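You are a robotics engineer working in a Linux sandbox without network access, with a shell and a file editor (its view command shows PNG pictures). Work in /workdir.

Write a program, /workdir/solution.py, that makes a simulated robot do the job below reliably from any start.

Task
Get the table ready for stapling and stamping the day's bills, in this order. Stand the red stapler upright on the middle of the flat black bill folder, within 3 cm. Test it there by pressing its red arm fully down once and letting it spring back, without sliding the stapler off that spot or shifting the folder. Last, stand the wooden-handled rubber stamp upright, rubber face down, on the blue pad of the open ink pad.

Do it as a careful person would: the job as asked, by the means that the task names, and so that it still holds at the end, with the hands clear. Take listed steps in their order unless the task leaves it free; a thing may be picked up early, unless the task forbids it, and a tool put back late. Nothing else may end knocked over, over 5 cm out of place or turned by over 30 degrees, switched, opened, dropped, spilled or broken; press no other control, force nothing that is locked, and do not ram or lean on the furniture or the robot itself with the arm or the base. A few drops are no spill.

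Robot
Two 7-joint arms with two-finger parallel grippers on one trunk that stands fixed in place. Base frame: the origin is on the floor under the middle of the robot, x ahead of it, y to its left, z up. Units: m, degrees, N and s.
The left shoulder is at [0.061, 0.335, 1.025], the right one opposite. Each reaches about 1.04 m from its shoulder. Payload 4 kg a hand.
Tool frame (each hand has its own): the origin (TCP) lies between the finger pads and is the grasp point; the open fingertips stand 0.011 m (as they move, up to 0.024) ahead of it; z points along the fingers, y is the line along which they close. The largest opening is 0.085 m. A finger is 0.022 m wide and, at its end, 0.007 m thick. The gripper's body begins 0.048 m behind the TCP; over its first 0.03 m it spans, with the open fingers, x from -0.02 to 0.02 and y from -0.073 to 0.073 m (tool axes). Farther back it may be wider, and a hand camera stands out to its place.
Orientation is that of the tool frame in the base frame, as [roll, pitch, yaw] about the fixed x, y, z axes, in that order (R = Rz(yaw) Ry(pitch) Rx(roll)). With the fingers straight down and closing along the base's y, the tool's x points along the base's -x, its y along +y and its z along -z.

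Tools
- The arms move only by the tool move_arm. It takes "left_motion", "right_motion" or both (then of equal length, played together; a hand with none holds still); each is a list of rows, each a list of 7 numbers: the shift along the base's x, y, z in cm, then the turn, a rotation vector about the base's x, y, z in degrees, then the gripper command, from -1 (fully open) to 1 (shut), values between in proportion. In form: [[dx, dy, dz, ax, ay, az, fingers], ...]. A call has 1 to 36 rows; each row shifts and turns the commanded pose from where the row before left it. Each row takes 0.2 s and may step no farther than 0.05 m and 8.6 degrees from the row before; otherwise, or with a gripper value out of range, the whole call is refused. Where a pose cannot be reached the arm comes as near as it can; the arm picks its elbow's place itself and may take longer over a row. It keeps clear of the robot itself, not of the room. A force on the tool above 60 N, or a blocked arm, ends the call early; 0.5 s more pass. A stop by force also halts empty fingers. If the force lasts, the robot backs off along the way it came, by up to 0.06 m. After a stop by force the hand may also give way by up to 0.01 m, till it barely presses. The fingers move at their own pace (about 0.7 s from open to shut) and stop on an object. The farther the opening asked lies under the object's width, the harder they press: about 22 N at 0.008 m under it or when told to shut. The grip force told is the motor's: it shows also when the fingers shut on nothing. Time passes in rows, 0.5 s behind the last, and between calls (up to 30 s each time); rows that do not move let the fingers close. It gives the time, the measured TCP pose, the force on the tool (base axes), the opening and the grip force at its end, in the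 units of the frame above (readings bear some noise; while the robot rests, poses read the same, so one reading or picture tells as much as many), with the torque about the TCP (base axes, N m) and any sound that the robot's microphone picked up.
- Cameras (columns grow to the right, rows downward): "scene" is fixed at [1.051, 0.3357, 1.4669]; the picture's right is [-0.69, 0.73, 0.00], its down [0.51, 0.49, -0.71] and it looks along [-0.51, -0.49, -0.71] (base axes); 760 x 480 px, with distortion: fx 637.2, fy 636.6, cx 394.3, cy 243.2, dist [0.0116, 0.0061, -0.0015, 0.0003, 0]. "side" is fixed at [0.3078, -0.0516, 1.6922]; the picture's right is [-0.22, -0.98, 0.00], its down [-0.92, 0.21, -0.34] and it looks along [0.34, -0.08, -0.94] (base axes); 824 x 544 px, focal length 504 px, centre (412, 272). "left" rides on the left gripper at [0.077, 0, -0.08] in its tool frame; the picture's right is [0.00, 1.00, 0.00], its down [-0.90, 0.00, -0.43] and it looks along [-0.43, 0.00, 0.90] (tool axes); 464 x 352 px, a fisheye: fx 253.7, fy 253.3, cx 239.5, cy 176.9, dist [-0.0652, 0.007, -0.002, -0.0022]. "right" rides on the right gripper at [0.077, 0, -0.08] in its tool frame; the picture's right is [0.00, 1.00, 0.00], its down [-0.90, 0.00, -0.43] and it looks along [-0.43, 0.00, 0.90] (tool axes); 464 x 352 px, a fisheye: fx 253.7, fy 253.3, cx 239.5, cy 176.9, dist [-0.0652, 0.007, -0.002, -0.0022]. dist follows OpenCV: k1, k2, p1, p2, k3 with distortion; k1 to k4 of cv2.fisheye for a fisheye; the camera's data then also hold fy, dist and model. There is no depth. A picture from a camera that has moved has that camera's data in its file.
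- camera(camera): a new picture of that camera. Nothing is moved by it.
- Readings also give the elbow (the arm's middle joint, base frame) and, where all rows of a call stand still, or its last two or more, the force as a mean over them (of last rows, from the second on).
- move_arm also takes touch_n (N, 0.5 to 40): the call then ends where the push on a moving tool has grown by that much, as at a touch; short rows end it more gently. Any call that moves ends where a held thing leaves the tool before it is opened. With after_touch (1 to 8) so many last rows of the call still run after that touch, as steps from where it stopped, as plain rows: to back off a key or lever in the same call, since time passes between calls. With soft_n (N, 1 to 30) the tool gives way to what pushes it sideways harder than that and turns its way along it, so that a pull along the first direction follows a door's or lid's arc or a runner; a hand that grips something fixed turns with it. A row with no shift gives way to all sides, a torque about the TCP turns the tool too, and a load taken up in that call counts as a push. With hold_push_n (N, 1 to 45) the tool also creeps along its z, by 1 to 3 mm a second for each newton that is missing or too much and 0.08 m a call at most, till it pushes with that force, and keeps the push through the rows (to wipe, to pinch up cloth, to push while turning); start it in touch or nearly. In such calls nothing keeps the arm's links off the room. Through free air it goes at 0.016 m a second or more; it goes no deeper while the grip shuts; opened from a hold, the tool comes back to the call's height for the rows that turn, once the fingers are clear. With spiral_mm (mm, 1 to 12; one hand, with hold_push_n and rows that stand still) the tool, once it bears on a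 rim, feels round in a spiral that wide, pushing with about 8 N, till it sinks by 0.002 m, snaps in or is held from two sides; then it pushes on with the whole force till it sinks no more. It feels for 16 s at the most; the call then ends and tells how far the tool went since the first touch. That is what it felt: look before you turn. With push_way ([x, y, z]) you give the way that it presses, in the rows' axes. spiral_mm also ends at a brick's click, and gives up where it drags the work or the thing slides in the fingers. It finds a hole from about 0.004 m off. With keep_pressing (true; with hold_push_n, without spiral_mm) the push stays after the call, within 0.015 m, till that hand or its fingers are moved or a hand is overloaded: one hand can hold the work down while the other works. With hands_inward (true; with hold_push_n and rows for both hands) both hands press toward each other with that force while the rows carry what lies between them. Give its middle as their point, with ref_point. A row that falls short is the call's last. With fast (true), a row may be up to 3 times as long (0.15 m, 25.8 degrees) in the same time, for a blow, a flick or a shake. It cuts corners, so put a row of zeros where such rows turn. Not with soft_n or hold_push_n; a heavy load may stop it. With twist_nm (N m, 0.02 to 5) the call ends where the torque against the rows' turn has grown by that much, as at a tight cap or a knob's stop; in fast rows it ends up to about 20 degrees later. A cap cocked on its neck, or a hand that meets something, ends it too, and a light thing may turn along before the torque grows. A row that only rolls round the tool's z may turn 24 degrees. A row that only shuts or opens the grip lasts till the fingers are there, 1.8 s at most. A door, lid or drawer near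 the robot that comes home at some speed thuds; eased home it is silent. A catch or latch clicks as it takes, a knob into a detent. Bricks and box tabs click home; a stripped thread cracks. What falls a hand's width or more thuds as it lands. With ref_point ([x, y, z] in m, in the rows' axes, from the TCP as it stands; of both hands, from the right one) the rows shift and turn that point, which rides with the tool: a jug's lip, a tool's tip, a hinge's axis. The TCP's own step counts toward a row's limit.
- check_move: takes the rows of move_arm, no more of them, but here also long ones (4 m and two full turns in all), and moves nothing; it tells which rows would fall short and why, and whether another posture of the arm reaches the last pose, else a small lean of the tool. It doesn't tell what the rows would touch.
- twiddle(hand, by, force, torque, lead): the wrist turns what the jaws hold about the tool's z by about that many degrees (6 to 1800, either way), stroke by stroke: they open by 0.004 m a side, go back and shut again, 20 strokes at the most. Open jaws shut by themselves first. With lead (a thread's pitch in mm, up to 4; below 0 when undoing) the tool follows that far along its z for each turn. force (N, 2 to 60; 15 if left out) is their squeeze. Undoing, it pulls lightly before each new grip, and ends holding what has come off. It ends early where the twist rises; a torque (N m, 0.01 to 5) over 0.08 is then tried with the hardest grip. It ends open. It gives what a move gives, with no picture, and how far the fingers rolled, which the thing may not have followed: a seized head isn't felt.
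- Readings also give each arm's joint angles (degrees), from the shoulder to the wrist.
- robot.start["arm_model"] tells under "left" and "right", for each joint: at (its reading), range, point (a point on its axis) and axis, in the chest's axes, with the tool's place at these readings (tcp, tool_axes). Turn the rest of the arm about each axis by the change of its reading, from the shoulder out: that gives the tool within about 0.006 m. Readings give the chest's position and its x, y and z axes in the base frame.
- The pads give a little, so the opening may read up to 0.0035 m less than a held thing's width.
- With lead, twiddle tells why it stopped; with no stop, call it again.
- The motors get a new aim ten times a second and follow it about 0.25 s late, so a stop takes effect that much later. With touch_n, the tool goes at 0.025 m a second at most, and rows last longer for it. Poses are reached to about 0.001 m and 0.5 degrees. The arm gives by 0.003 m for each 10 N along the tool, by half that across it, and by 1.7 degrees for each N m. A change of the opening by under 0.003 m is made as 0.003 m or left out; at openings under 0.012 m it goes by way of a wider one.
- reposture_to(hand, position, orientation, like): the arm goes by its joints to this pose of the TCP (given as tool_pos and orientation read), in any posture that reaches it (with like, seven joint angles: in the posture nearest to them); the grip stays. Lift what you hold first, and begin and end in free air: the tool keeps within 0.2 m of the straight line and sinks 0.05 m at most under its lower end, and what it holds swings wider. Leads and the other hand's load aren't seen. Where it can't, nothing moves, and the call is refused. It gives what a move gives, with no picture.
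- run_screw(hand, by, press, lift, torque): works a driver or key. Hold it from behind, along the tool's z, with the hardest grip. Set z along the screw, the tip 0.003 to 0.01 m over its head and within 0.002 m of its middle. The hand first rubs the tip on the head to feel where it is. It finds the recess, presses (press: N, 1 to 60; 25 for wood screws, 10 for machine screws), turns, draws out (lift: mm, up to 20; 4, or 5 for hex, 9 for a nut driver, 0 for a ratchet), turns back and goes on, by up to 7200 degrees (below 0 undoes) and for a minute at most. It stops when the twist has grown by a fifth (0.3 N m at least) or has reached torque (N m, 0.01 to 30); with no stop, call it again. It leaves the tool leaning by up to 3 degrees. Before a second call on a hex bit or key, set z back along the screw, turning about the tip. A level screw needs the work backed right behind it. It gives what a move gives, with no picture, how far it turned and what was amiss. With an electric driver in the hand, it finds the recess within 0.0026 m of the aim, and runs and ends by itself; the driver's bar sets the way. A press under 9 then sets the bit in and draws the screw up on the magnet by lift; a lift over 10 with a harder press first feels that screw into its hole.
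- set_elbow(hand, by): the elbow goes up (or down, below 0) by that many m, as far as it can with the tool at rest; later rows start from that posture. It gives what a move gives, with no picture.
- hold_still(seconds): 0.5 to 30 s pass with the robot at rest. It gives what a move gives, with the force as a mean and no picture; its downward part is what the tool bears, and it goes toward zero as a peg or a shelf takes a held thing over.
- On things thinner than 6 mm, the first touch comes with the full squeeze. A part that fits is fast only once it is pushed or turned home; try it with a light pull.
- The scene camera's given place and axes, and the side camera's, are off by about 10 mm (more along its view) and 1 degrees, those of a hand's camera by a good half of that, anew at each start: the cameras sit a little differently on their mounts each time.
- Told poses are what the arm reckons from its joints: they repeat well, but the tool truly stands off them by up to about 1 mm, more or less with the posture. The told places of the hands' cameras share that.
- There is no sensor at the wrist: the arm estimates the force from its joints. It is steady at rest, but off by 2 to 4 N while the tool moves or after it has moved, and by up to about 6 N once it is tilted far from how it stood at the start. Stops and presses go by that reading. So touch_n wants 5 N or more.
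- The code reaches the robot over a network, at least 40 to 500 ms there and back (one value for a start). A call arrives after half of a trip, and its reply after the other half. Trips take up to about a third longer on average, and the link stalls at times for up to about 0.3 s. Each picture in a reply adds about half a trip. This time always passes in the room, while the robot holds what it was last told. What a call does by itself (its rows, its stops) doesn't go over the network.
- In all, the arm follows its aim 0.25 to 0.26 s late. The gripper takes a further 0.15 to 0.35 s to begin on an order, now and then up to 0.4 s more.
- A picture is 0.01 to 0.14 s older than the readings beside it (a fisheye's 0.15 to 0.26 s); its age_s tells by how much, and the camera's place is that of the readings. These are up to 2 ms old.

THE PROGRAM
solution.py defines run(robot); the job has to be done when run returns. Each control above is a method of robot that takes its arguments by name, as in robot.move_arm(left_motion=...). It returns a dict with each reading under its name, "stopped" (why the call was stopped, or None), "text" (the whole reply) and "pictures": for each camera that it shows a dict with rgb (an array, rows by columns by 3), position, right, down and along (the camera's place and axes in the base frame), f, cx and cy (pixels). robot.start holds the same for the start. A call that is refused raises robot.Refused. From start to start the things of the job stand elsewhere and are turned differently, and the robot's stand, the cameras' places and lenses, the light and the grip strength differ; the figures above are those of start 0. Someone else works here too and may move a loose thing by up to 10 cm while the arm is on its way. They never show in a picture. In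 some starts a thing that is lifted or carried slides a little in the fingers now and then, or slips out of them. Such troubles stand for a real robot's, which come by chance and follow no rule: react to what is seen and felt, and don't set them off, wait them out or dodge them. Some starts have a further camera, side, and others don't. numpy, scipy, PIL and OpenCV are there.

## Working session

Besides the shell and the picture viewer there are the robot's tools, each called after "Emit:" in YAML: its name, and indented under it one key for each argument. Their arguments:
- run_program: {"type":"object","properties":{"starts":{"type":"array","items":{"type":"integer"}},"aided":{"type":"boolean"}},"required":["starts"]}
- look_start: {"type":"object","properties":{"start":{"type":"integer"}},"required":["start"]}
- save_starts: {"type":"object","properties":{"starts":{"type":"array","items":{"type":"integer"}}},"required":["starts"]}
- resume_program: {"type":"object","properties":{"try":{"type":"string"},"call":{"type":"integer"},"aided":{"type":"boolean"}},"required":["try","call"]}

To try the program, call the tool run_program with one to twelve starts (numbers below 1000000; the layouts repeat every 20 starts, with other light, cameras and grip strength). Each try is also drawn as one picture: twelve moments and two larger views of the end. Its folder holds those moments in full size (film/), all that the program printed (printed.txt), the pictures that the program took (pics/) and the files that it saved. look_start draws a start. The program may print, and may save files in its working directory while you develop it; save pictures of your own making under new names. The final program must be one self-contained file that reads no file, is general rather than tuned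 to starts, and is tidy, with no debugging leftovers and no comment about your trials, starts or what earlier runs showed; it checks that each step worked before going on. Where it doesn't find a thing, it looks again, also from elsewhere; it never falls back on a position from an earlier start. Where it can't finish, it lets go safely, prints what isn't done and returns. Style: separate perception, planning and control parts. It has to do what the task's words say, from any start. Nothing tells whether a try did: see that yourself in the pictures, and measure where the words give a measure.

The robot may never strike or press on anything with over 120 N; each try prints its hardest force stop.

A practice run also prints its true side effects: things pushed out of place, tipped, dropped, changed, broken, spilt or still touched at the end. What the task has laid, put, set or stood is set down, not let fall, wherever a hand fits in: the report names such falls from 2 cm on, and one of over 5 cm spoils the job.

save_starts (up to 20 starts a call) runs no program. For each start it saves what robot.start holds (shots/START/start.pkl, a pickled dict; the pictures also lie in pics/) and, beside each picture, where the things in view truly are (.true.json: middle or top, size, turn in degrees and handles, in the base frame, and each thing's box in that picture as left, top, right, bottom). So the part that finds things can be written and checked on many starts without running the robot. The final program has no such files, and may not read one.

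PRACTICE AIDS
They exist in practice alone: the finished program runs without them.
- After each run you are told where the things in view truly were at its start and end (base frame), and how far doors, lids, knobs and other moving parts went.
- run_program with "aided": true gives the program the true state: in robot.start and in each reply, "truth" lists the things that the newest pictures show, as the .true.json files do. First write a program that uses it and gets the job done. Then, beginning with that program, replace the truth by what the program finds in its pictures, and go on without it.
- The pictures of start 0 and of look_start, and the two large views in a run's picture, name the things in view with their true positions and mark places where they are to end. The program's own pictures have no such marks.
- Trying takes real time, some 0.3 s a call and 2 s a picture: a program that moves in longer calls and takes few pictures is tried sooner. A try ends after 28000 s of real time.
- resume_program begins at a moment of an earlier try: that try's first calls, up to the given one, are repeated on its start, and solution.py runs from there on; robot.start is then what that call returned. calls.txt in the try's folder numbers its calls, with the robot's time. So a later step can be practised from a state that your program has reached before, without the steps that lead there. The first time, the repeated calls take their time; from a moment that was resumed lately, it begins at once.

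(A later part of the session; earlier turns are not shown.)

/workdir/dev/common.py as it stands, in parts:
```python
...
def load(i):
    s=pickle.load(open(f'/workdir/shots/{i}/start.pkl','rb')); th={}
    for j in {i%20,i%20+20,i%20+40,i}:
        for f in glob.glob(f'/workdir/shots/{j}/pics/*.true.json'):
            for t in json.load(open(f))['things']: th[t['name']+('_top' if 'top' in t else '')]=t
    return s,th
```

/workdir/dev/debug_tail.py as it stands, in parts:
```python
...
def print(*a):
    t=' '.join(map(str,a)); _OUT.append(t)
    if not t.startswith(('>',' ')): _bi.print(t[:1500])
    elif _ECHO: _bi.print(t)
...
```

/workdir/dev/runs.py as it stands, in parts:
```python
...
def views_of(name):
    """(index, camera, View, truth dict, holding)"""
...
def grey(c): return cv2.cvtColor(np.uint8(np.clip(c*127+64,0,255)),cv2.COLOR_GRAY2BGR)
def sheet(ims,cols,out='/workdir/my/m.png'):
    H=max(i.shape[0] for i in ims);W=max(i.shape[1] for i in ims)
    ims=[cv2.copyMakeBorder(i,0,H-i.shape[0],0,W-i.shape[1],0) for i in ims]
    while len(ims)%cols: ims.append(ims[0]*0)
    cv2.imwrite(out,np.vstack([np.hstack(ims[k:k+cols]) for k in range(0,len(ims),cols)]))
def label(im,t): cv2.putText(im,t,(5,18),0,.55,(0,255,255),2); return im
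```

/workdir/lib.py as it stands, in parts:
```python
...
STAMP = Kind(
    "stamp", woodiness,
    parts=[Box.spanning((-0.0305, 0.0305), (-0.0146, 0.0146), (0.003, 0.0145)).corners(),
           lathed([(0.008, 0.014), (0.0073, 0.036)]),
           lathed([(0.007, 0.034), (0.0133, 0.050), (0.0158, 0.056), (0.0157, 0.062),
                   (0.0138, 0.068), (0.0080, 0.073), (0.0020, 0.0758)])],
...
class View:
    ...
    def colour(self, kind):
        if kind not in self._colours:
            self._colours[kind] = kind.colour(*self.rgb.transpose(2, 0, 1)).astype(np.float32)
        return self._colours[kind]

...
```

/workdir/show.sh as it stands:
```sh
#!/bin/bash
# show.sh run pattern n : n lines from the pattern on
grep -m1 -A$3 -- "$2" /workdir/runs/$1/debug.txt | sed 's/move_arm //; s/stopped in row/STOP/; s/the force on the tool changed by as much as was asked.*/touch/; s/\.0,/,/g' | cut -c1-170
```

Emit:
run_program:
  starts: [72,73,74,75,76,77,78,79,13,20,37,4]
  aided: true

```text
start 72: the program ran to its end; ended at 221 s after 111 calls; force stops 0; side effects: none; picture: runs/015_start72/film.png
truly, at the start (base frame, m): stapler middle [0.607, 0.04, 0.766], turned -90.0 degrees; bill folder middle [0.382, -0.05, 0.756], turned -176.0 degrees; stapler arm middle [0.607, 0.038, 0.791], turned to -0.0 degrees (shut 0.0, open 9.0); rubber stamp middle [0.687, -0.033, 0.789], turned -33.0 degrees; ink pad top [0.726, -0.212, 0.764], turned 86.0 degrees; napkin dispenser middle [0.532, -0.235, 0.817], turned 166.0 degrees; small potted tree middle [0.572, -0.355, 0.892], turned 180.0 degrees; ink pad middle [0.69, -0.209, 0.758], turned 86.0 degrees
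truly, at the end (base frame, m): stapler middle [0.378, -0.049, 0.778], turned -116.0 degrees; bill folder middle [0.382, -0.051, 0.756], turned -176.0 degrees; stapler arm middle [0.377, -0.05, 0.803], turned to -0.0 degrees (shut 0.0, open 9.0); rubber stamp middle [0.725, -0.213, 0.803], turned -92.0 degrees; ink pad top [0.726, -0.212, 0.764], turned 86.0 degrees; small potted tree middle [0.572, -0.355, 0.892], turned 180.0 degrees; napkin dispenser middle [0.532, -0.235, 0.817], turned 166.0 degrees
truly, parts that move: stapler arm turns from 0 (shut) to 9 (open) degrees: -0 at the start, -0 to 9 on the way, -0 at the end
Setback: the stapler is not between the fingers.
The job is done.

start 73: the program ran to its end; ended at 158 s after 90 calls; force stops 0; side effects: none; picture: runs/015_start73/film.png
truly, at the start (base frame, m): stapler middle [0.6, 0.066, 0.766], turned -90.0 degrees; bill folder middle [0.375, -0.024, 0.756], turned -176.0 degrees; stapler arm middle [0.6, 0.064, 0.791], turned to -0.0 degrees (shut 0.0, open 9.0); rubber stamp middle [0.614, -0.074, 0.789], turned -147.0 degrees; ink pad top [0.72, -0.088, 0.764], turned 180.0 degrees; small potted tree middle [0.565, -0.329, 0.892], turned 180.0 degrees; napkin dispenser middle [0.525, -0.209, 0.817], turned 166.0 degrees; ink pad middle [0.72, -0.124, 0.758], turned 180.0 degrees
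truly, at the end (base frame, m): stapler middle [0.372, -0.024, 0.778], turned -85.0 degrees; bill folder middle [0.375, -0.025, 0.756], turned -176.0 degrees; stapler arm middle [0.372, -0.026, 0.803], turned to -0.0 degrees (shut 0.0, open 9.0); rubber stamp middle [0.72, -0.088, 0.803], turned -179.0 degrees; ink pad top [0.72, -0.088, 0.764], turned 180.0 degrees; small potted tree middle [0.565, -0.329, 0.892], turned 180.0 degrees; napkin dispenser middle [0.525, -0.209, 0.817], turned 166.0 degrees
truly, parts that move: stapler arm turns from 0 (shut) to 9 (open) degrees: -0 at the start, -0 to 9 on the way, -0 at the end
The job is done.

start 74: the program ran to its end; ended at 130 s after 57 calls; force stops 0; side effects: none; picture: runs/015_start74/film.png
truly, at the start (base frame, m): stapler middle [0.794, 0.09, 0.766], turned -90.0 degrees; bill folder middle [0.569, 0.0, 0.756], turned -176.0 degrees; stapler arm middle [0.794, 0.088, 0.791], turned to -0.0 degrees (shut 0.0, open 9.0); rubber stamp middle [0.863, 0.036, 0.789], turned 179.0 degrees; ink pad top [0.896, -0.088, 0.764], turned 166.0 degrees; napkin dispenser middle [0.719, -0.185, 0.817], turned 166.0 degrees; small potted tree middle [0.759, -0.305, 0.892], turned 180.0 degrees
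truly, at the end (base frame, m): stapler middle [0.792, 0.045, 0.766], turned -91.0 degrees; bill folder middle [0.569, 0.0, 0.756], turned -176.0 degrees; stapler arm middle [0.792, 0.043, 0.791], turned to -0.0 degrees (shut 0.0, open 9.0); rubber stamp middle [0.863, 0.036, 0.789], turned 179.0 degrees; ink pad top [0.896, -0.088, 0.764], turned 166.0 degrees
truly, parts that move: stapler arm turns from 0 (shut) to 9 (open) degrees: -0 at the start, -0 to -0 on the way, -0 at the end
Setback: the stapler is not between the fingers.
Setback: no hand can reach the stapler.
Setback: no hand can reach the stapler.
Setback: no hand can reach the stapler.
Setback: no hand can reach the stapler.
Setback: no hand can reach the stapler.
Setback: no hand can reach the stapler.
Not done: standing the stapler on the folder; testing the stapler; checking the stapler's place after the test; standing the stamp on the ink pad; checking that the stapler still stands in its place.

start 75: the program ran to its end; ended at 180 s after 87 calls; force stops 0; side effects: none; picture: runs/015_start75/film.png
truly, at the start (base frame, m): stapler middle [0.6, 0.067, 0.766], turned -90.0 degrees; bill folder middle [0.375, -0.023, 0.756], turned -176.0 degrees; stapler arm middle [0.6, 0.065, 0.791], turned to -0.0 degrees (shut 0.0, open 9.0); rubber stamp middle [0.824, -0.026, 0.789], turned -90.0 degrees; ink pad top [0.72, -0.087, 0.764], turned 180.0 degrees; small potted tree middle [0.565, -0.328, 0.892], turned 180.0 degrees; napkin dispenser middle [0.525, -0.208, 0.817], turned 166.0 degrees; ink pad middle [0.72, -0.123, 0.758], turned 180.0 degrees
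truly, at the end (base frame, m): stapler middle [0.377, -0.023, 0.778], turned -87.0 degrees; bill folder middle [0.375, -0.024, 0.756], turned -176.0 degrees; stapler arm middle [0.377, -0.025, 0.803], turned to -0.0 degrees (shut 0.0, open 9.0); rubber stamp middle [0.72, -0.085, 0.803], turned -176.0 degrees; ink pad top [0.72, -0.087, 0.764], turned 180.0 degrees; small potted tree middle [0.565, -0.328, 0.892], turned 180.0 degrees; napkin dispenser middle [0.525, -0.208, 0.817], turned 166.0 degrees
truly, parts that move: stapler arm turns from 0 (shut) to 9 (open) degrees: -0 at the start, -0 to 9 on the way, -0 at the end
The job is done.

start 76: the program ran to its end; ended at 199 s after 108 calls; force stops 0; side effects: none; picture: runs/015_start76/film.png
truly, at the start (base frame, m): stapler middle [0.689, 0.04, 0.766], turned -90.0 degrees; bill folder middle [0.464, -0.05, 0.756], turned -176.0 degrees; stapler arm middle [0.689, 0.038, 0.791], turned to -0.0 degrees (shut 0.0, open 9.0); rubber stamp middle [0.808, -0.038, 0.789], turned 174.0 degrees; ink pad top [0.809, -0.114, 0.764], turned 180.0 degrees; napkin dispenser middle [0.614, -0.235, 0.817], turned 166.0 degrees; small potted tree middle [0.654, -0.355, 0.892], turned 180.0 degrees; ink pad middle [0.809, -0.15, 0.758], turned 180.0 degrees
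truly, at the end (base frame, m): stapler middle [0.464, -0.051, 0.778], turned -86.0 degrees; bill folder middle [0.465, -0.051, 0.756], turned -176.0 degrees; stapler arm middle [0.465, -0.052, 0.803], turned to -0.0 degrees (shut 0.0, open 9.0); rubber stamp middle [0.809, -0.114, 0.803], turned -178.0 degrees; ink pad top [0.809, -0.114, 0.764], turned 180.0 degrees; small potted tree middle [0.654, -0.355, 0.892], turned 180.0 degrees; napkin dispenser middle [0.614, -0.235, 0.817], turned 166.0 degrees
truly, parts that move: stapler arm turns from 0 (shut) to 9 (open) degrees: -0 at the start, -0 to 9 on the way, -0 at the end
Setback: the stapler is not between the fingers.
The job is done.

start 77: the program ran to its end; ended at 196 s after 109 calls; force stops 0; side effects: none; picture: runs/015_start77/film.png
truly, at the start (base frame, m): stapler middle [0.55, 0.038, 0.766], turned -90.0 degrees; bill folder middle [0.325, -0.052, 0.756], turned -176.0 degrees; stapler arm middle [0.55, 0.036, 0.791], turned to -0.0 degrees (shut 0.0, open 9.0); rubber stamp middle [0.657, -0.003, 0.789], turned 4.0 degrees; ink pad top [0.651, -0.157, 0.764], turned 153.0 degrees; napkin dispenser middle [0.475, -0.237, 0.817], turned 166.0 degrees; small potted tree middle [0.515, -0.357, 0.892], turned 180.0 degrees; ink pad middle [0.635, -0.189, 0.758], turned 153.0 degrees
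truly, at the end (base frame, m): stapler middle [0.323, -0.053, 0.778], turned -86.0 degrees; bill folder middle [0.326, -0.053, 0.756], turned -176.0 degrees; stapler arm middle [0.323, -0.054, 0.803], turned to -0.0 degrees (shut 0.0, open 9.0); rubber stamp middle [0.647, -0.157, 0.803], turned -27.0 degrees; ink pad top [0.651, -0.157, 0.764], turned 153.0 degrees; small potted tree middle [0.515, -0.357, 0.892], turned 180.0 degrees; napkin dispenser middle [0.475, -0.237, 0.817], turned 166.0 degrees
truly, parts that move: stapler arm turns from 0 (shut) to 9 (open) degrees: -0 at the start, -0 to 9 on the way, -0 at the end
Setback: the fingers met something on the way to the stapler.
The job is done.

start 78: the program ran to its end; ended at 288 s after 129 calls; force stops 0; side effects: none; picture: runs/015_start78/film.png
truly, at the start (base frame, m): stapler middle [0.637, 0.04, 0.766], turned -90.0 degrees; bill folder middle [0.412, -0.05, 0.756], turned -176.0 degrees; stapler arm middle [0.637, 0.038, 0.791], turned to -0.0 degrees (shut 0.0, open 9.0); rubber stamp middle [0.635, -0.081, 0.789], turned -135.0 degrees; ink pad top [0.77, -0.117, 0.764], turned 2.0 degrees; napkin dispenser middle [0.562, -0.235, 0.817], turned 166.0 degrees; small potted tree middle [0.602, -0.355, 0.892], turned 180.0 degrees
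truly, at the end (base frame, m): stapler middle [0.413, -0.049, 0.778], turned -86.0 degrees; bill folder middle [0.413, -0.051, 0.756], turned -176.0 degrees; stapler arm middle [0.413, -0.051, 0.803], turned to -0.0 degrees (shut 0.0, open 9.0); rubber stamp middle [0.77, -0.114, 0.803], turned -179.0 degrees; ink pad top [0.77, -0.117, 0.764], turned 2.0 degrees; small potted tree middle [0.602, -0.355, 0.892], turned 180.0 degrees; napkin dispenser middle [0.562, -0.235, 0.817], turned 166.0 degrees
truly, parts that move: stapler arm turns from 0 (shut) to 9 (open) degrees: -0 at the start, -0 to 9 on the way, -0 at the end
Setback: the left hand did not finish a move: stopped in row 7 (left hand): the held thing left the tool; the commanded pose is now the measured one.
Setback: the stapler is not between the fingers.
The job is done.

start 79: the program ran to its end; ended at 211 s after 107 calls; force stops 0; side effects: none; picture: runs/015_start79/film.png
truly, at the start (base frame, m): stapler middle [0.55, -0.016, 0.766], turned -90.0 degrees; bill folder middle [0.325, -0.106, 0.756], turned -176.0 degrees; stapler arm middle [0.55, -0.018, 0.791], turned to -0.0 degrees (shut 0.0, open 9.0); rubber stamp middle [0.638, -0.062, 0.789], turned -158.0 degrees; ink pad top [0.668, -0.209, 0.764], turned 92.0 degrees; small potted tree middle [0.515, -0.411, 0.892], turned 180.0 degrees; napkin dispenser middle [0.475, -0.291, 0.817], turned 166.0 degrees; ink pad middle [0.632, -0.21, 0.758], turned 92.0 degrees
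truly, at the end (base frame, m): stapler middle [0.324, -0.105, 0.778], turned -116.0 degrees; bill folder middle [0.326, -0.107, 0.756], turned -176.0 degrees; stapler arm middle [0.323, -0.106, 0.803], turned to -0.0 degrees (shut 0.0, open 9.0); rubber stamp middle [0.668, -0.209, 0.803], turned -95.0 degrees; ink pad top [0.668, -0.209, 0.764], turned 92.0 degrees; small potted tree middle [0.515, -0.411, 0.892], turned 180.0 degrees; napkin dispenser middle [0.475, -0.291, 0.817], turned 166.0 degrees
truly, parts that move: stapler arm turns from 0 (shut) to 9 (open) degrees: -0 at the start, -0 to 9 on the way, -0 at the end
Setback: the fingers met something on the way to the stapler.
The job is done.

start 13: the program ran to its end; ended at 181 s after 88 calls; force stops 0; side effects: none; picture: runs/015_start13/film.png
truly, at the start (base frame, m): stapler middle [0.6, 0.066, 0.766], turned -90.0 degrees; bill folder middle [0.375, -0.024, 0.756], turned -176.0 degrees; stapler arm middle [0.6, 0.064, 0.791], turned to -0.0 degrees (shut 0.0, open 9.0); rubber stamp middle [0.614, -0.074, 0.789], turned -147.0 degrees; ink pad top [0.72, -0.088, 0.764], turned 180.0 degrees; small potted tree middle [0.565, -0.329, 0.892], turned 180.0 degrees; napkin dispenser middle [0.525, -0.209, 0.817], turned 166.0 degrees; ink pad middle [0.72, -0.124, 0.758], turned 180.0 degrees
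truly, at the end (base frame, m): stapler middle [0.38, -0.025, 0.778], turned -87.0 degrees; bill folder middle [0.376, -0.025, 0.756], turned -176.0 degrees; stapler arm middle [0.38, -0.027, 0.803], turned to -0.0 degrees (shut 0.0, open 9.0); rubber stamp middle [0.721, -0.087, 0.803], turned -180.0 degrees; ink pad top [0.72, -0.088, 0.764], turned 180.0 degrees; small potted tree middle [0.565, -0.329, 0.892], turned 180.0 degrees; napkin dispenser middle [0.525, -0.209, 0.817], turned 166.0 degrees
truly, parts that move: stapler arm turns from 0 (shut) to 9 (open) degrees: -0 at the start, -0 to 9 on the way, -0 at the end
The job is done.

start 20: the program ran to its end; ended at 271 s after 137 calls; force stops 0; side effects: none; picture: runs/015_start20/film.png
truly, at the start (base frame, m): stapler middle [0.731, -0.01, 0.766], turned -90.0 degrees; bill folder middle [0.506, -0.1, 0.756], turned -176.0 degrees; stapler arm middle [0.731, -0.012, 0.791], turned to -0.0 degrees (shut 0.0, open 9.0); rubber stamp middle [0.746, -0.123, 0.789], turned -171.0 degrees; ink pad top [0.903, -0.138, 0.764], turned 93.0 degrees; napkin dispenser middle [0.656, -0.285, 0.817], turned 166.0 degrees; small potted tree middle [0.696, -0.405, 0.892], turned 180.0 degrees
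truly, at the end (base frame, m): stapler middle [0.506, -0.102, 0.778], turned -87.0 degrees; bill folder middle [0.506, -0.101, 0.756], turned -176.0 degrees; stapler arm middle [0.506, -0.104, 0.803], turned to -0.0 degrees (shut 0.0, open 9.0); rubber stamp middle [0.904, -0.137, 0.803], turned -87.0 degrees; ink pad top [0.903, -0.138, 0.764], turned 93.0 degrees; small potted tree middle [0.696, -0.405, 0.892], turned 180.0 degrees; napkin dispenser middle [0.656, -0.285, 0.817], turned 166.0 degrees
truly, parts that move: stapler arm turns from 0 (shut) to 9 (open) degrees: -0 at the start, -0 to 9 on the way, -0 at the end
Setback: the left hand did not finish a move: stopped in row 8 (left hand): the held thing left the tool; the commanded pose is now the measured one.
Setback: the stamp slipped out of the fingers.
The job is done.

start 37: the program ran to its end; ended at 192 s after 89 calls; force stops 0; side effects: none; picture: runs/015_start37/film.png
truly, at the start (base frame, m): stapler middle [0.55, 0.038, 0.766], turned -90.0 degrees; bill folder middle [0.325, -0.052, 0.756], turned -176.0 degrees; stapler arm middle [0.55, 0.036, 0.791], turned to -0.0 degrees (shut 0.0, open 9.0); rubber stamp middle [0.657, -0.003, 0.789], turned 4.0 degrees; ink pad top [0.651, -0.157, 0.764], turned 153.0 degrees; small potted tree middle [0.515, -0.357, 0.892], turned 180.0 degrees; napkin dispenser middle [0.475, -0.237, 0.817], turned 166.0 degrees; ink pad middle [0.635, -0.189, 0.758], turned 153.0 degrees
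truly, at the end (base frame, m): stapler middle [0.325, -0.054, 0.778], turned -87.0 degrees; bill folder middle [0.326, -0.053, 0.756], turned -176.0 degrees; stapler arm middle [0.325, -0.056, 0.803], turned to -0.0 degrees (shut 0.0, open 9.0); rubber stamp middle [0.65, -0.155, 0.803], turned -25.0 degrees; ink pad top [0.651, -0.157, 0.764], turned 153.0 degrees; small potted tree middle [0.515, -0.357, 0.892], turned 180.0 degrees; napkin dispenser middle [0.475, -0.237, 0.817], turned 166.0 degrees
truly, parts that move: stapler arm turns from 0 (shut) to 9 (open) degrees: -0 at the start, -0 to 9 on the way, -0 at the end
The job is done.

start 4: the program ran to its end; ended at 265 s after 125 calls; force stops 0; side effects: none; picture: runs/015_start4/film.png
truly, at the start (base frame, m): stapler middle [0.574, 0.04, 0.766], turned -90.0 degrees; bill folder middle [0.349, -0.05, 0.756], turned -176.0 degrees; stapler arm middle [0.574, 0.039, 0.791], turned to -0.0 degrees (shut 0.0, open 9.0); rubber stamp middle [0.678, -0.023, 0.789], turned -155.0 degrees; ink pad top [0.652, -0.132, 0.764], turned -166.0 degrees; napkin dispenser middle [0.499, -0.235, 0.817], turned 166.0 degrees; small potted tree middle [0.539, -0.355, 0.892], turned -180.0 degrees; ink pad middle [0.661, -0.167, 0.758], turned -166.0 degrees
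truly, at the end (base frame, m): stapler middle [0.348, -0.052, 0.778], turned -86.0 degrees; bill folder middle [0.35, -0.051, 0.756], turned -176.0 degrees; stapler arm middle [0.348, -0.053, 0.803], turned to -0.0 degrees (shut 0.0, open 9.0); rubber stamp middle [0.652, -0.13, 0.803], turned 14.0 degrees; ink pad top [0.653, -0.132, 0.764], turned -166.0 degrees; small potted tree middle [0.539, -0.355, 0.892], turned -180.0 degrees; napkin dispenser middle [0.499, -0.235, 0.817], turned 166.0 degrees
truly, parts that move: stapler arm turns from 0 (shut) to 9 (open) degrees: -0 at the start, -0 to 9 on the way, -0 at the end
Setback: the thing met nothing to stand on.
Setback: the thing met nothing to stand on.
The job is done.
```

```bash
cd /workdir && ./show.sh 015_start4 "> place_stamp" 150 | grep -v "^>" | grep -v "update\|ink pad@\|folder@\|stapler@" | cut -c1-165 | sed -n '12,100p'
```

```text
  #69 t136.7 left n20 {'touch_n': 6.0} pos[0.6779, -0.0233, 0.8091] rpy[-180, -20, -65.0] F[0.8, -1.6, 0.4] w0.0640 g0  
  #70 camera left
  #71 t139.2 left n1  pos[0.678, -0.0228, 0.81] rpy[-180, -20, -64.0] F[0.5, -1.6, 0.2] w0.0314 g28  
  #72 t141.4 left n7  pos[0.6778, -0.0226, 0.8568] rpy[-180, -20, -64.0] F[-0.3, -0.7, -3.3] w0.0314 g28  
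  #73 camera left
    in hand 0.2s stamp@(0.668,0.003,0.805) h25 tilt28 fit0.40 sh0.26 m0.00 ERR(-3,9,4)/0 ttilt0 moved[-10.2, 25.4, 8.7] turned[25.9, 11.2, -0.2]
  #74 t144.9 left n9  pos[0.6515, -0.132, 0.8554] rpy[178, -48, -75.0] F[1.7, -1.9, -1.3] w0.0314 g28  
  #75 camera left
    in hand 0.1s stamp@(0.652,-0.127,0.776) h14 tilt3 fit0.84 sh0.29 m0.00 ERR(-1,13,-22)/1 ttilt28 moved[-0.4, 5.5, -21.2] turned[2.9, 0.2, 1.1]
  #76 t147.1 left n4  pos[0.6514, -0.1335, 0.855] rpy[177, -51, -75.0] F[1.5, -1.7, -1.6] w0.0314 g28  
  #77 t148.4 left n2 {'touch_n': 5.0} pos[0.6516, -0.1342, 0.8563] rpy[178, -51, -76.0] F[1.4, -2, -2.2] w0.0314 g27  
  #78 t153.1 left n19 {'touch_n': 5.0} pos[0.6515, -0.134, 0.8226] rpy[178, -51, -75.0] F[1, -2.2, 0.3] w0.0314 g28  
Setback: the thing met nothing to stand on.
  #79 t157.4 set_elbow left n0 {'hand': 'left', 'by': 0.3} pos[0.6515, -0.1336, 0.8223] rpy[178, -51, -75.0] F[1.2, -2.5, 2.1] w0.0314 g28  
  #80 t161.0 left n13  pos[0.6243, 0.0411, 0.8753] rpy[177, -51, -89.0] F[0.5, -2, 0.2] w0.0314 g28  
  #81 camera left
    in hand 0.1s stamp@(0.626,0.042,0.788) h2 tilt0 fit0.80 sh0.32 m0.00 ERR(2,13,-31)/4 ttilt32 moved[0.5, -0.1, -7.9] turned[0.1, -0.3, 1.8]
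  #82 t163.2 left n3  pos[0.6256, 0.0394, 0.8755] rpy[177, -51, -90.0] F[0.7, -1.2, -1.5] w0.0314 g28  
  #83 t165.4 left n7 {'touch_n': 5.0} pos[0.6254, 0.0405, 0.8491] rpy[177, -51, -91.0] F[-0.4, -2.3, 0.3] w0.0314 g28  
  #84 t169.7 left n18 {'touch_n': 5.0} pos[0.6255, 0.0402, 0.8151] rpy[176, -51, -90.0] F[1.8, 0.4, -1.4] w0.0314 g27  
Setback: the thing met nothing to stand on.
  #85 t171.7 left n13 {'touch_n': 6.0} pos[0.6258, 0.0399, 0.8081] rpy[177, -52, -91.0] F[0, -0.2, -0.5] w0.0314 g28 STOP 6 (left hand): touch
  #86 t173.6 left n20 {'touch_n': 6.0} pos[0.6263, 0.0402, 0.8078] rpy[177, -52, -90.0] F[0.5, -1, -1.8] w0.0314 g28 STOP 5 (left hand): touch
  #87 t175.1 left n1  pos[0.6264, 0.041, 0.8079] rpy[177, -52, -90.0] F[0.4, -1.3, -1.5] w0.0643 g0  
  #88 t177.7 left n9  pos[0.6312, 0.1151, 0.8668] rpy[177, -52, -90.0] F[0.7, -1.4, -2.0] w0.0643 g0  
  #89 t179.3 left n1  pos[0.6312, 0.115, 0.8667] rpy[177, -52, -90.0] F[0.8, -1.4, -2.0] w0.0851 g0  
  #90 camera left
      stamp@(0.626,0.022,0.766) h176 tilt90 fit0.55 sh1.00 m0.37 ERR(1,0,0)/2 ttilt89
  #91 t183.6 left n10  pos[0.6255, 0.0222, 1.0066] rpy[180, 0, -100.0] F[0.9, -1.6, -1.0] w0.0851 g0  
  #92 camera left
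      stamp@(0.625,0.023,0.766) h175 tilt90 fit0.55 sh1.00 m0.37 ERR(0,1,0)/1 ttilt89
  #93 t189.4 left n17  pos[0.6254, 0.0222, 0.9462] rpy[180, 0, 0.0] F[-1.5, -2.2, 1.7] w0.0851 g0  
  #94 camera left
      stamp@(0.628,0.023,0.766) h178 tilt90 fit0.47 sh1.00 m0.37 ERR(1,1,0)/4 ttilt89
  #95 t194.1 left n7  pos[0.6133, -0.1184, 0.9857] rpy[-180, -10, -20.0] F[-1, -0.7, 0.2] w0.0851 g0  
  #96 camera left
      stamp@(0.626,0.021,0.766) h177 tilt90 fit0.41 sh0.94 m0.37 ERR(0,-1,0)/3 ttilt89
  #97 t197.9 left n7  pos[0.6259, 0.0216, 1.0069] rpy[180, -0, -20.0] F[1.1, -0.6, 1.0] w0.0851 g0  
  #98 camera left
      stamp@(0.624,0.023,0.766) h174 tilt90 fit0.53 sh1.00 m0.37 ERR(-0,1,0)/-0 ttilt89
  #99 t204.1 left n15  pos[0.6394, 0.1673, 0.8358] rpy[-180, -50, -96.0] F[-0.1, -1, 0.0] w0.0851 g0  
  #100 camera left
      stamp@(0.626,0.022,0.766) h177 tilt90 fit0.46 sh1.00 m0.37 ERR(1,0,0)/3 ttilt89
  #101 t207.4 left n1  pos[0.6394, 0.1672, 0.836] rpy[-180, -50, -96.0] F[-0.1, -1, 0.0] w0.0643 g0  
  #102 t208.8 left n3  pos[0.6347, 0.1664, 0.8367] rpy[-180, -50, -94.0] F[0.9, -0.8, 0.5] w0.0643 g0  
  #103 t213.6 left n20 {'touch_n': 6.0} pos[0.6311, 0.0938, 0.7755] rpy[-180, -50, -93.0] F[0.1, -0.9, 0.0] w0.0643 g0  
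  #104 camera left
  #105 t216.2 left n1  pos[0.631, 0.0946, 0.7761] rpy[-180, -50, -93.0] F[-0, -0.8, 0.1] w0.0304 g28  
  #106 t222.9 left n29  pos[0.6314, 0.0937, 0.8686] rpy[180, 40, -128.0] F[2.3, -1.6, 3.2] w0.0304 g28  
  #107 camera left
    in hand 0.1s stamp@(0.638,0.106,0.796) h141 tilt3 fit0.77 sh0.80 m0.00 ERR(3,2,-0)/-1 ttilt3 moved[0.5, 4.1, -1.2] turned[0.6, 2.7, -0.7]
  #108 t230.2 left n29  pos[0.6493, -0.1163, 0.8677] rpy[-176, 41, 107.0] F[-0.9, -1.1, -1.2] w0.0304 g28  
  #109 camera left
    in hand 0.0s stamp@(0.652,-0.130,0.796) h15 tilt1 fit0.78 sh0.80 m0.00 ERR(-0,-2,0)/1 ttilt2 moved[-0.2, 0.7, 0.9] turned[-0.4, -0.3, 1.1]
  #110 t232.2 left n3  pos[0.6499, -0.1189, 0.8685] rpy[-177, 41, 106.0] F[0, -1, -0.6] w0.0304 g28  
  #111 t234.2 left n6 {'touch_n': 5.0} pos[0.6487, -0.1197, 0.8471] rpy[-176, 40, 106.0] F[0.8, -0.7, 2.0] w0.0304 g28  
  #112 t236.9 left n18 {'touch_n': 5.0} pos[0.6487, -0.1191, 0.8366] rpy[-176, 41, 106.0] F[-0.2, 0, 3.1] w0.0304 g28 STOP 10 (left hand): touch
  #113 t238.9 left n17 {'touch_n': 5.0} pos[0.6497, -0.1187, 0.8367] rpy[-176, 40, 106.0] F[-0.9, 0.2, 2.3] w0.0304 g28 STOP 6 (left hand): touch
  #114 t240.5 left n1  pos[0.6497, -0.1188, 0.8366] rpy[-176, 40, 106.0] F[-0.8, 0.1, 1.9] w0.0640 g0  
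  #115 t243.1 left n9  pos[0.6382, -0.0576, 0.9085] rpy[-176, 40, 106.0] F[-0.6, -1.9, 0.5] w0.0640 g0  
  #116 t244.5 left n1  pos[0.6382, -0.0578, 0.9083] rpy[-176, 40, 106.0] F[-0.6, -1.9, 0.5] w0.0851 g0  
  #117 camera left
  #118 t248.3 left n9  pos[0.6192, -0.1057, 1.001] rpy[180, 10, 140.0] F[0.4, 0.4, -0.4] w0.0851 g0  
  #119 camera left
      stamp@(0.652,-0.131,0.764) h9 tilt0 fit0.67 sh1.00 m0.00 ERR(0,-1,0)/-5 ttilt0
  #120 camera left
      stamp@(0.652,-0.131,0.764) h9 tilt0 fit0.68 sh1.00 m0.00 ERR(0,-1,0)/-5 ttilt0
  #121 t254.5 left n10  pos[0.3496, -0.0507, 0.9896] rpy[180, -0, 140.0] F[1.9, -2.5, 1.4] w0.0851 g0  
  #122 camera left
```

```bash
cd /workdir && ./show.sh 015_start74 "> pick_up" 90 | grep -v "^>" | grep -v "update\|ink pad@\|folder@" | cut -c1-165 | head -50
```

```text
  #12 t26.1 left n7  pos[0.5709, 0.0019, 0.9899] rpy[-180, 0, -80.0] F[0, 0.7, 1.3] w0.0852 g0  
  #13 camera left
  #14 t29.5 left n9  pos[0.7541, 0.1611, 0.9749] rpy[180, -20, -60.0] F[-0.4, -0.3, -0.4] w0.0852 g0  
  #15 camera left
      stapler@(0.793,0.091,0.750) h89 tilt0 fit0.93 sh1.00 m0.00 ERR(-1,1,0)/-1 ttilt0
      stamp@(0.862,0.035,0.750) h-0 tilt0 fit0.80 sh1.00 m0.00 ERR(-1,-1,0)/1 ttilt0
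  #16 t34.9 left n19  pos[0.7349, 0.0697, 0.92] rpy[-180, 20, -160.0] F[-0.8, -0.2, -0.3] w0.0852 g0  
  #17 camera left
      stapler@(0.794,0.090,0.750) h89 tilt0 fit0.93 sh1.00 m0.00 ERR(0,-0,0)/-1 ttilt0
      stamp@(0.860,0.034,0.750) h-4 tilt0 fit0.73 sh0.58 m0.00 ERR(-3,-2,0)/-3 ttilt0
  #18 t41.4 left n19  pos[0.7852, 0.1453, 0.864] rpy[180, -40, -81.0] F[0.1, -0.2, -0.4] w0.0852 g0  
  #19 camera left
      stapler@(0.794,0.090,0.750) h90 tilt0 fit0.83 sh1.00 m0.00 ERR(0,-0,0)/-0 ttilt0
      stamp@(0.865,0.034,0.750) h-0 tilt0 fit0.74 sh1.00 m0.00 ERR(2,-2,0)/1 ttilt0
  #20 t44.4 left n1  pos[0.7852, 0.1454, 0.8641] rpy[180, -40, -81.0] F[0.2, -0.4, -0.5] w0.0644 g0  
  #21 t46.1 left n3  pos[0.7841, 0.1439, 0.8644] rpy[180, -40, -80.0] F[1.4, 0.5, -0.8] w0.0644 g0  
  #22 t50.9 left n20 {'touch_n': 6.0} pos[0.794, 0.0857, 0.7917] rpy[180, -40, -80.0] F[0.8, 0.7, 0.6] w0.0644 g0  
  #23 camera left
Setback: the stapler is not between the fingers.
  #24 t54.1 set_elbow left n0 {'hand': 'left', 'by': 0.3} pos[0.7942, 0.0848, 0.7922] rpy[-180, -40, -80.0] F[1.5, 0.8, 0.5] w0.0644 g0  
  #25 t56.6 left n9  pos[0.7836, 0.1459, 0.8648] rpy[180, -40, -80.0] F[0.2, -0.4, -1.1] w0.0644 g0  
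  #26 t58.0 left n1  pos[0.7836, 0.1457, 0.8647] rpy[180, -40, -80.0] F[0.1, -0.4, -1.1] w0.0852 g0  
  #27 camera left
      stapler@(0.792,0.044,0.750) h89 tilt0 fit0.81 sh1.00 m0.00 ERR(-0,-1,0)/0 ttilt0
      stamp@(0.863,0.036,0.750) h2 tilt0 fit0.72 sh1.00 m0.00 ERR(-0,-0,0)/3 ttilt0
  #28 t62.0 left n7  pos[0.7509, 0.1146, 0.9761] rpy[-180, -20, -60.0] F[1.4, 0.5, -0.4] w0.0852 g0  
  #29 camera left
      stapler@(0.792,0.045,0.750) h89 tilt0 fit0.92 sh1.00 m0.00 ERR(-0,-0,0)/0 ttilt0
      stamp@(0.864,0.035,0.750) h1 tilt0 fit0.83 sh1.00 m0.00 ERR(1,-1,0)/2 ttilt0
  #30 t68.0 left n19  pos[0.7342, 0.0226, 0.9185] rpy[-180, 20, -160.0] F[0.1, 0.8, -0.3] w0.0852 g0  
  #31 camera left
      stapler@(0.792,0.045,0.750) h89 tilt0 fit0.91 sh1.00 m0.00 ERR(-0,-0,0)/0 ttilt0
      stamp@(0.866,0.037,0.750) h-4 tilt0 fit0.69 sh0.74 m0.00 ERR(3,1,0)/-3 ttilt0
  #32 t73.0 left n8  pos[0.569, 0.0023, 0.9897] rpy[-180, 0, -160.0] F[1.5, -0.3, 0.8] w0.0852 g0  
  #33 camera left
  #34 t76.5 left n7  pos[0.7148, 0.0163, 0.976] rpy[180, 20, -160.0] F[-0.2, -0.8, 0.2] w0.0852 g0  
  #35 camera left
      stapler@(0.792,0.045,0.750) h89 tilt0 fit0.94 sh1.00 m0.00 ERR(-0,-0,0)/-0 ttilt0
      stamp@(0.859,0.034,0.750) h-1 tilt0 fit0.74 sh0.73 m0.00 ERR(-4,-2,0)/0 ttilt0
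    plan transfer 0.8s NONE
    plan transfer 2.8s NONE
Setback: no hand can reach the stapler.
  #36 t83.4 set_elbow left n0 {'hand': 'left', 'by': 0.3} pos[0.7149, 0.0163, 0.9755] rpy[180, 20, -160.0] F[-0.4, -0.7, -0.1] w0.0852 g0  
  #37 camera left
      stapler@(0.792,0.045,0.750) h89 tilt0 fit0.96 sh1.00 m0.00 ERR(0,0,0)/-0 ttilt0
      stamp@(0.862,0.035,0.750) h-4 tilt0 fit0.67 sh0.75 m0.00 ERR(-1,-1,0)/-3 ttilt0
  #38 t86.2 left n3  pos[0.7152, 0.0175, 0.9755] rpy[180, 20, -160.0] F[-0.7, -0.9, 0.3] w0.0852 g0  
  #39 camera left
      stapler@(0.792,0.045,0.750) h89 tilt0 fit0.96 sh1.00 m0.00 ERR(0,0,0)/0 ttilt0
```

View /workdir/runs/015_start74/film.png

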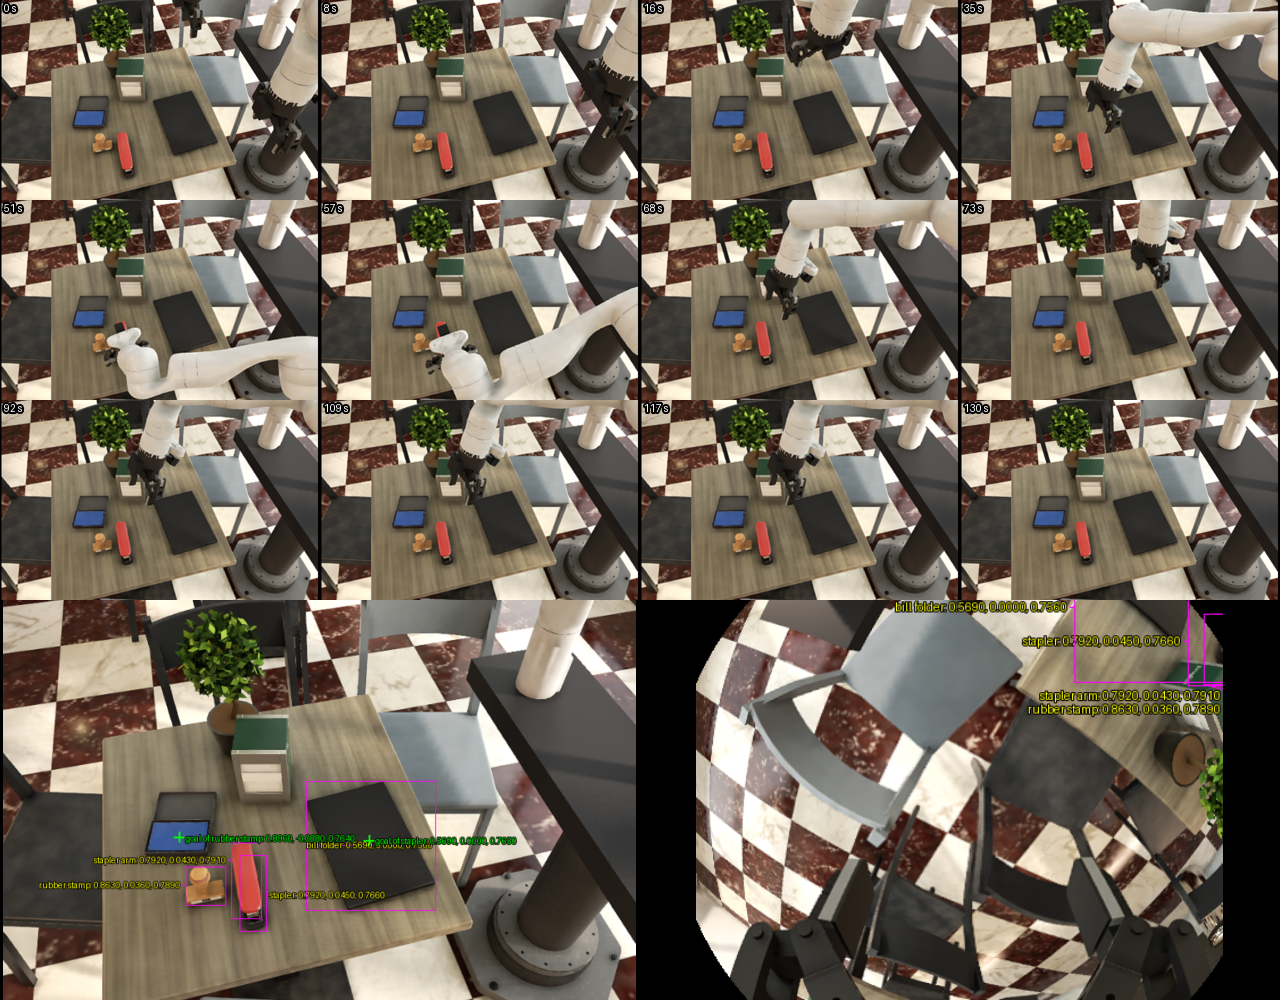

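```bash
cd /workdir && export OMP_NUM_THREADS=1 OPENBLAS_NUM_THREADS=1 && cat > my/moves.py <<'EOF'
import pickle,glob,numpy as np
for f in sorted(glob.glob('runs/*/log.pkl')):
    L=pickle.load(open(f,'rb')); last={}; held=False
    for i,(m,kw,r) in enumerate(L):
        if any(r.get(h+'_grasp_force',0)>5 for h in('left','right')): break
        for x in r.get('truth') or []:
            n=x['name']+('_top' if 'top' in x else ''); c=np.array(x.get('centre',x.get('top')))
            if n in last and np.linalg.norm(c-last[n][0])>.008 and 'arm' not in n: print(f.split('/')[1],i,n,np.round(c-last[n][0],3),round(np.linalg.norm(c-last[n][0]),3),round(x['yaw']-last[n][1]))
            last[n]=c,x.get('yaw',0)
EOF
python3 my/moves.py
cat > my/v6.py <<'EOF'
import sys; sys.path.insert(0,'dev')
from runs import *
ims=[]
for i,c,v,th,hold in views_of('015_start4'):
    if i in(70,73,75,81): 
        ims.append(label(np.ascontiguousarray(v.raw[...,::-1]),str(i))); ims.append(grey(v.colour(STAMP)))
sheet([ims[k] for k in(0,2,4,6,1,3,5,7)],4)
EOF
python3 my/v6.py
```

```text
003_start17 16 stapler [0.   0.   0.04] 0.04 0
003_start17 18 stapler [-0.226 -0.089  0.   ] 0.243 0
003_start17 19 stapler [ 0.001 -0.001 -0.028] 0.028 0
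008_start8 22 stapler [ 0.078 -0.026  0.   ] 0.082 24
010_start9 22 stapler [-0.038  0.034  0.   ] 0.051 -9
011_start1 23 stapler [0.063 0.01  0.   ] 0.064 10
011_start15 22 stapler [-0.053 -0.03   0.   ] 0.061 -14
011_start5 22 stapler [-0.055  0.03   0.   ] 0.063 -21
012_start25 22 stapler [-0.09  -0.024  0.   ] 0.093 -28
012_start33 23 stapler [ 0.054 -0.021  0.   ] 0.058 17
012_start37 22 stapler [ 0.014 -0.073  0.   ] 0.074 3
014_start61 22 stapler [-0.011  0.028  0.   ] 0.03 1
014_start63 23 stapler [0.056 0.031 0.   ] 0.064 23
014_start65 22 stapler [-0.009  0.029  0.   ] 0.03 -1
014_start66 22 stapler [ 0.057 -0.074  0.   ] 0.093 -1
014_start68 23 stapler [ 0.001 -0.031  0.   ] 0.031 0
015_start72 22 stapler [-0.06   0.028  0.   ] 0.066 -25
015_start74 22 stapler [-0.002 -0.045  0.   ] 0.045 -1
015_start76 22 stapler [ 0.006 -0.048  0.   ] 0.048 2
015_start77 22 stapler [ 0.026 -0.052  0.   ] 0.058 5
015_start79 22 stapler [-0.06  -0.003  0.   ] 0.06 -26
```

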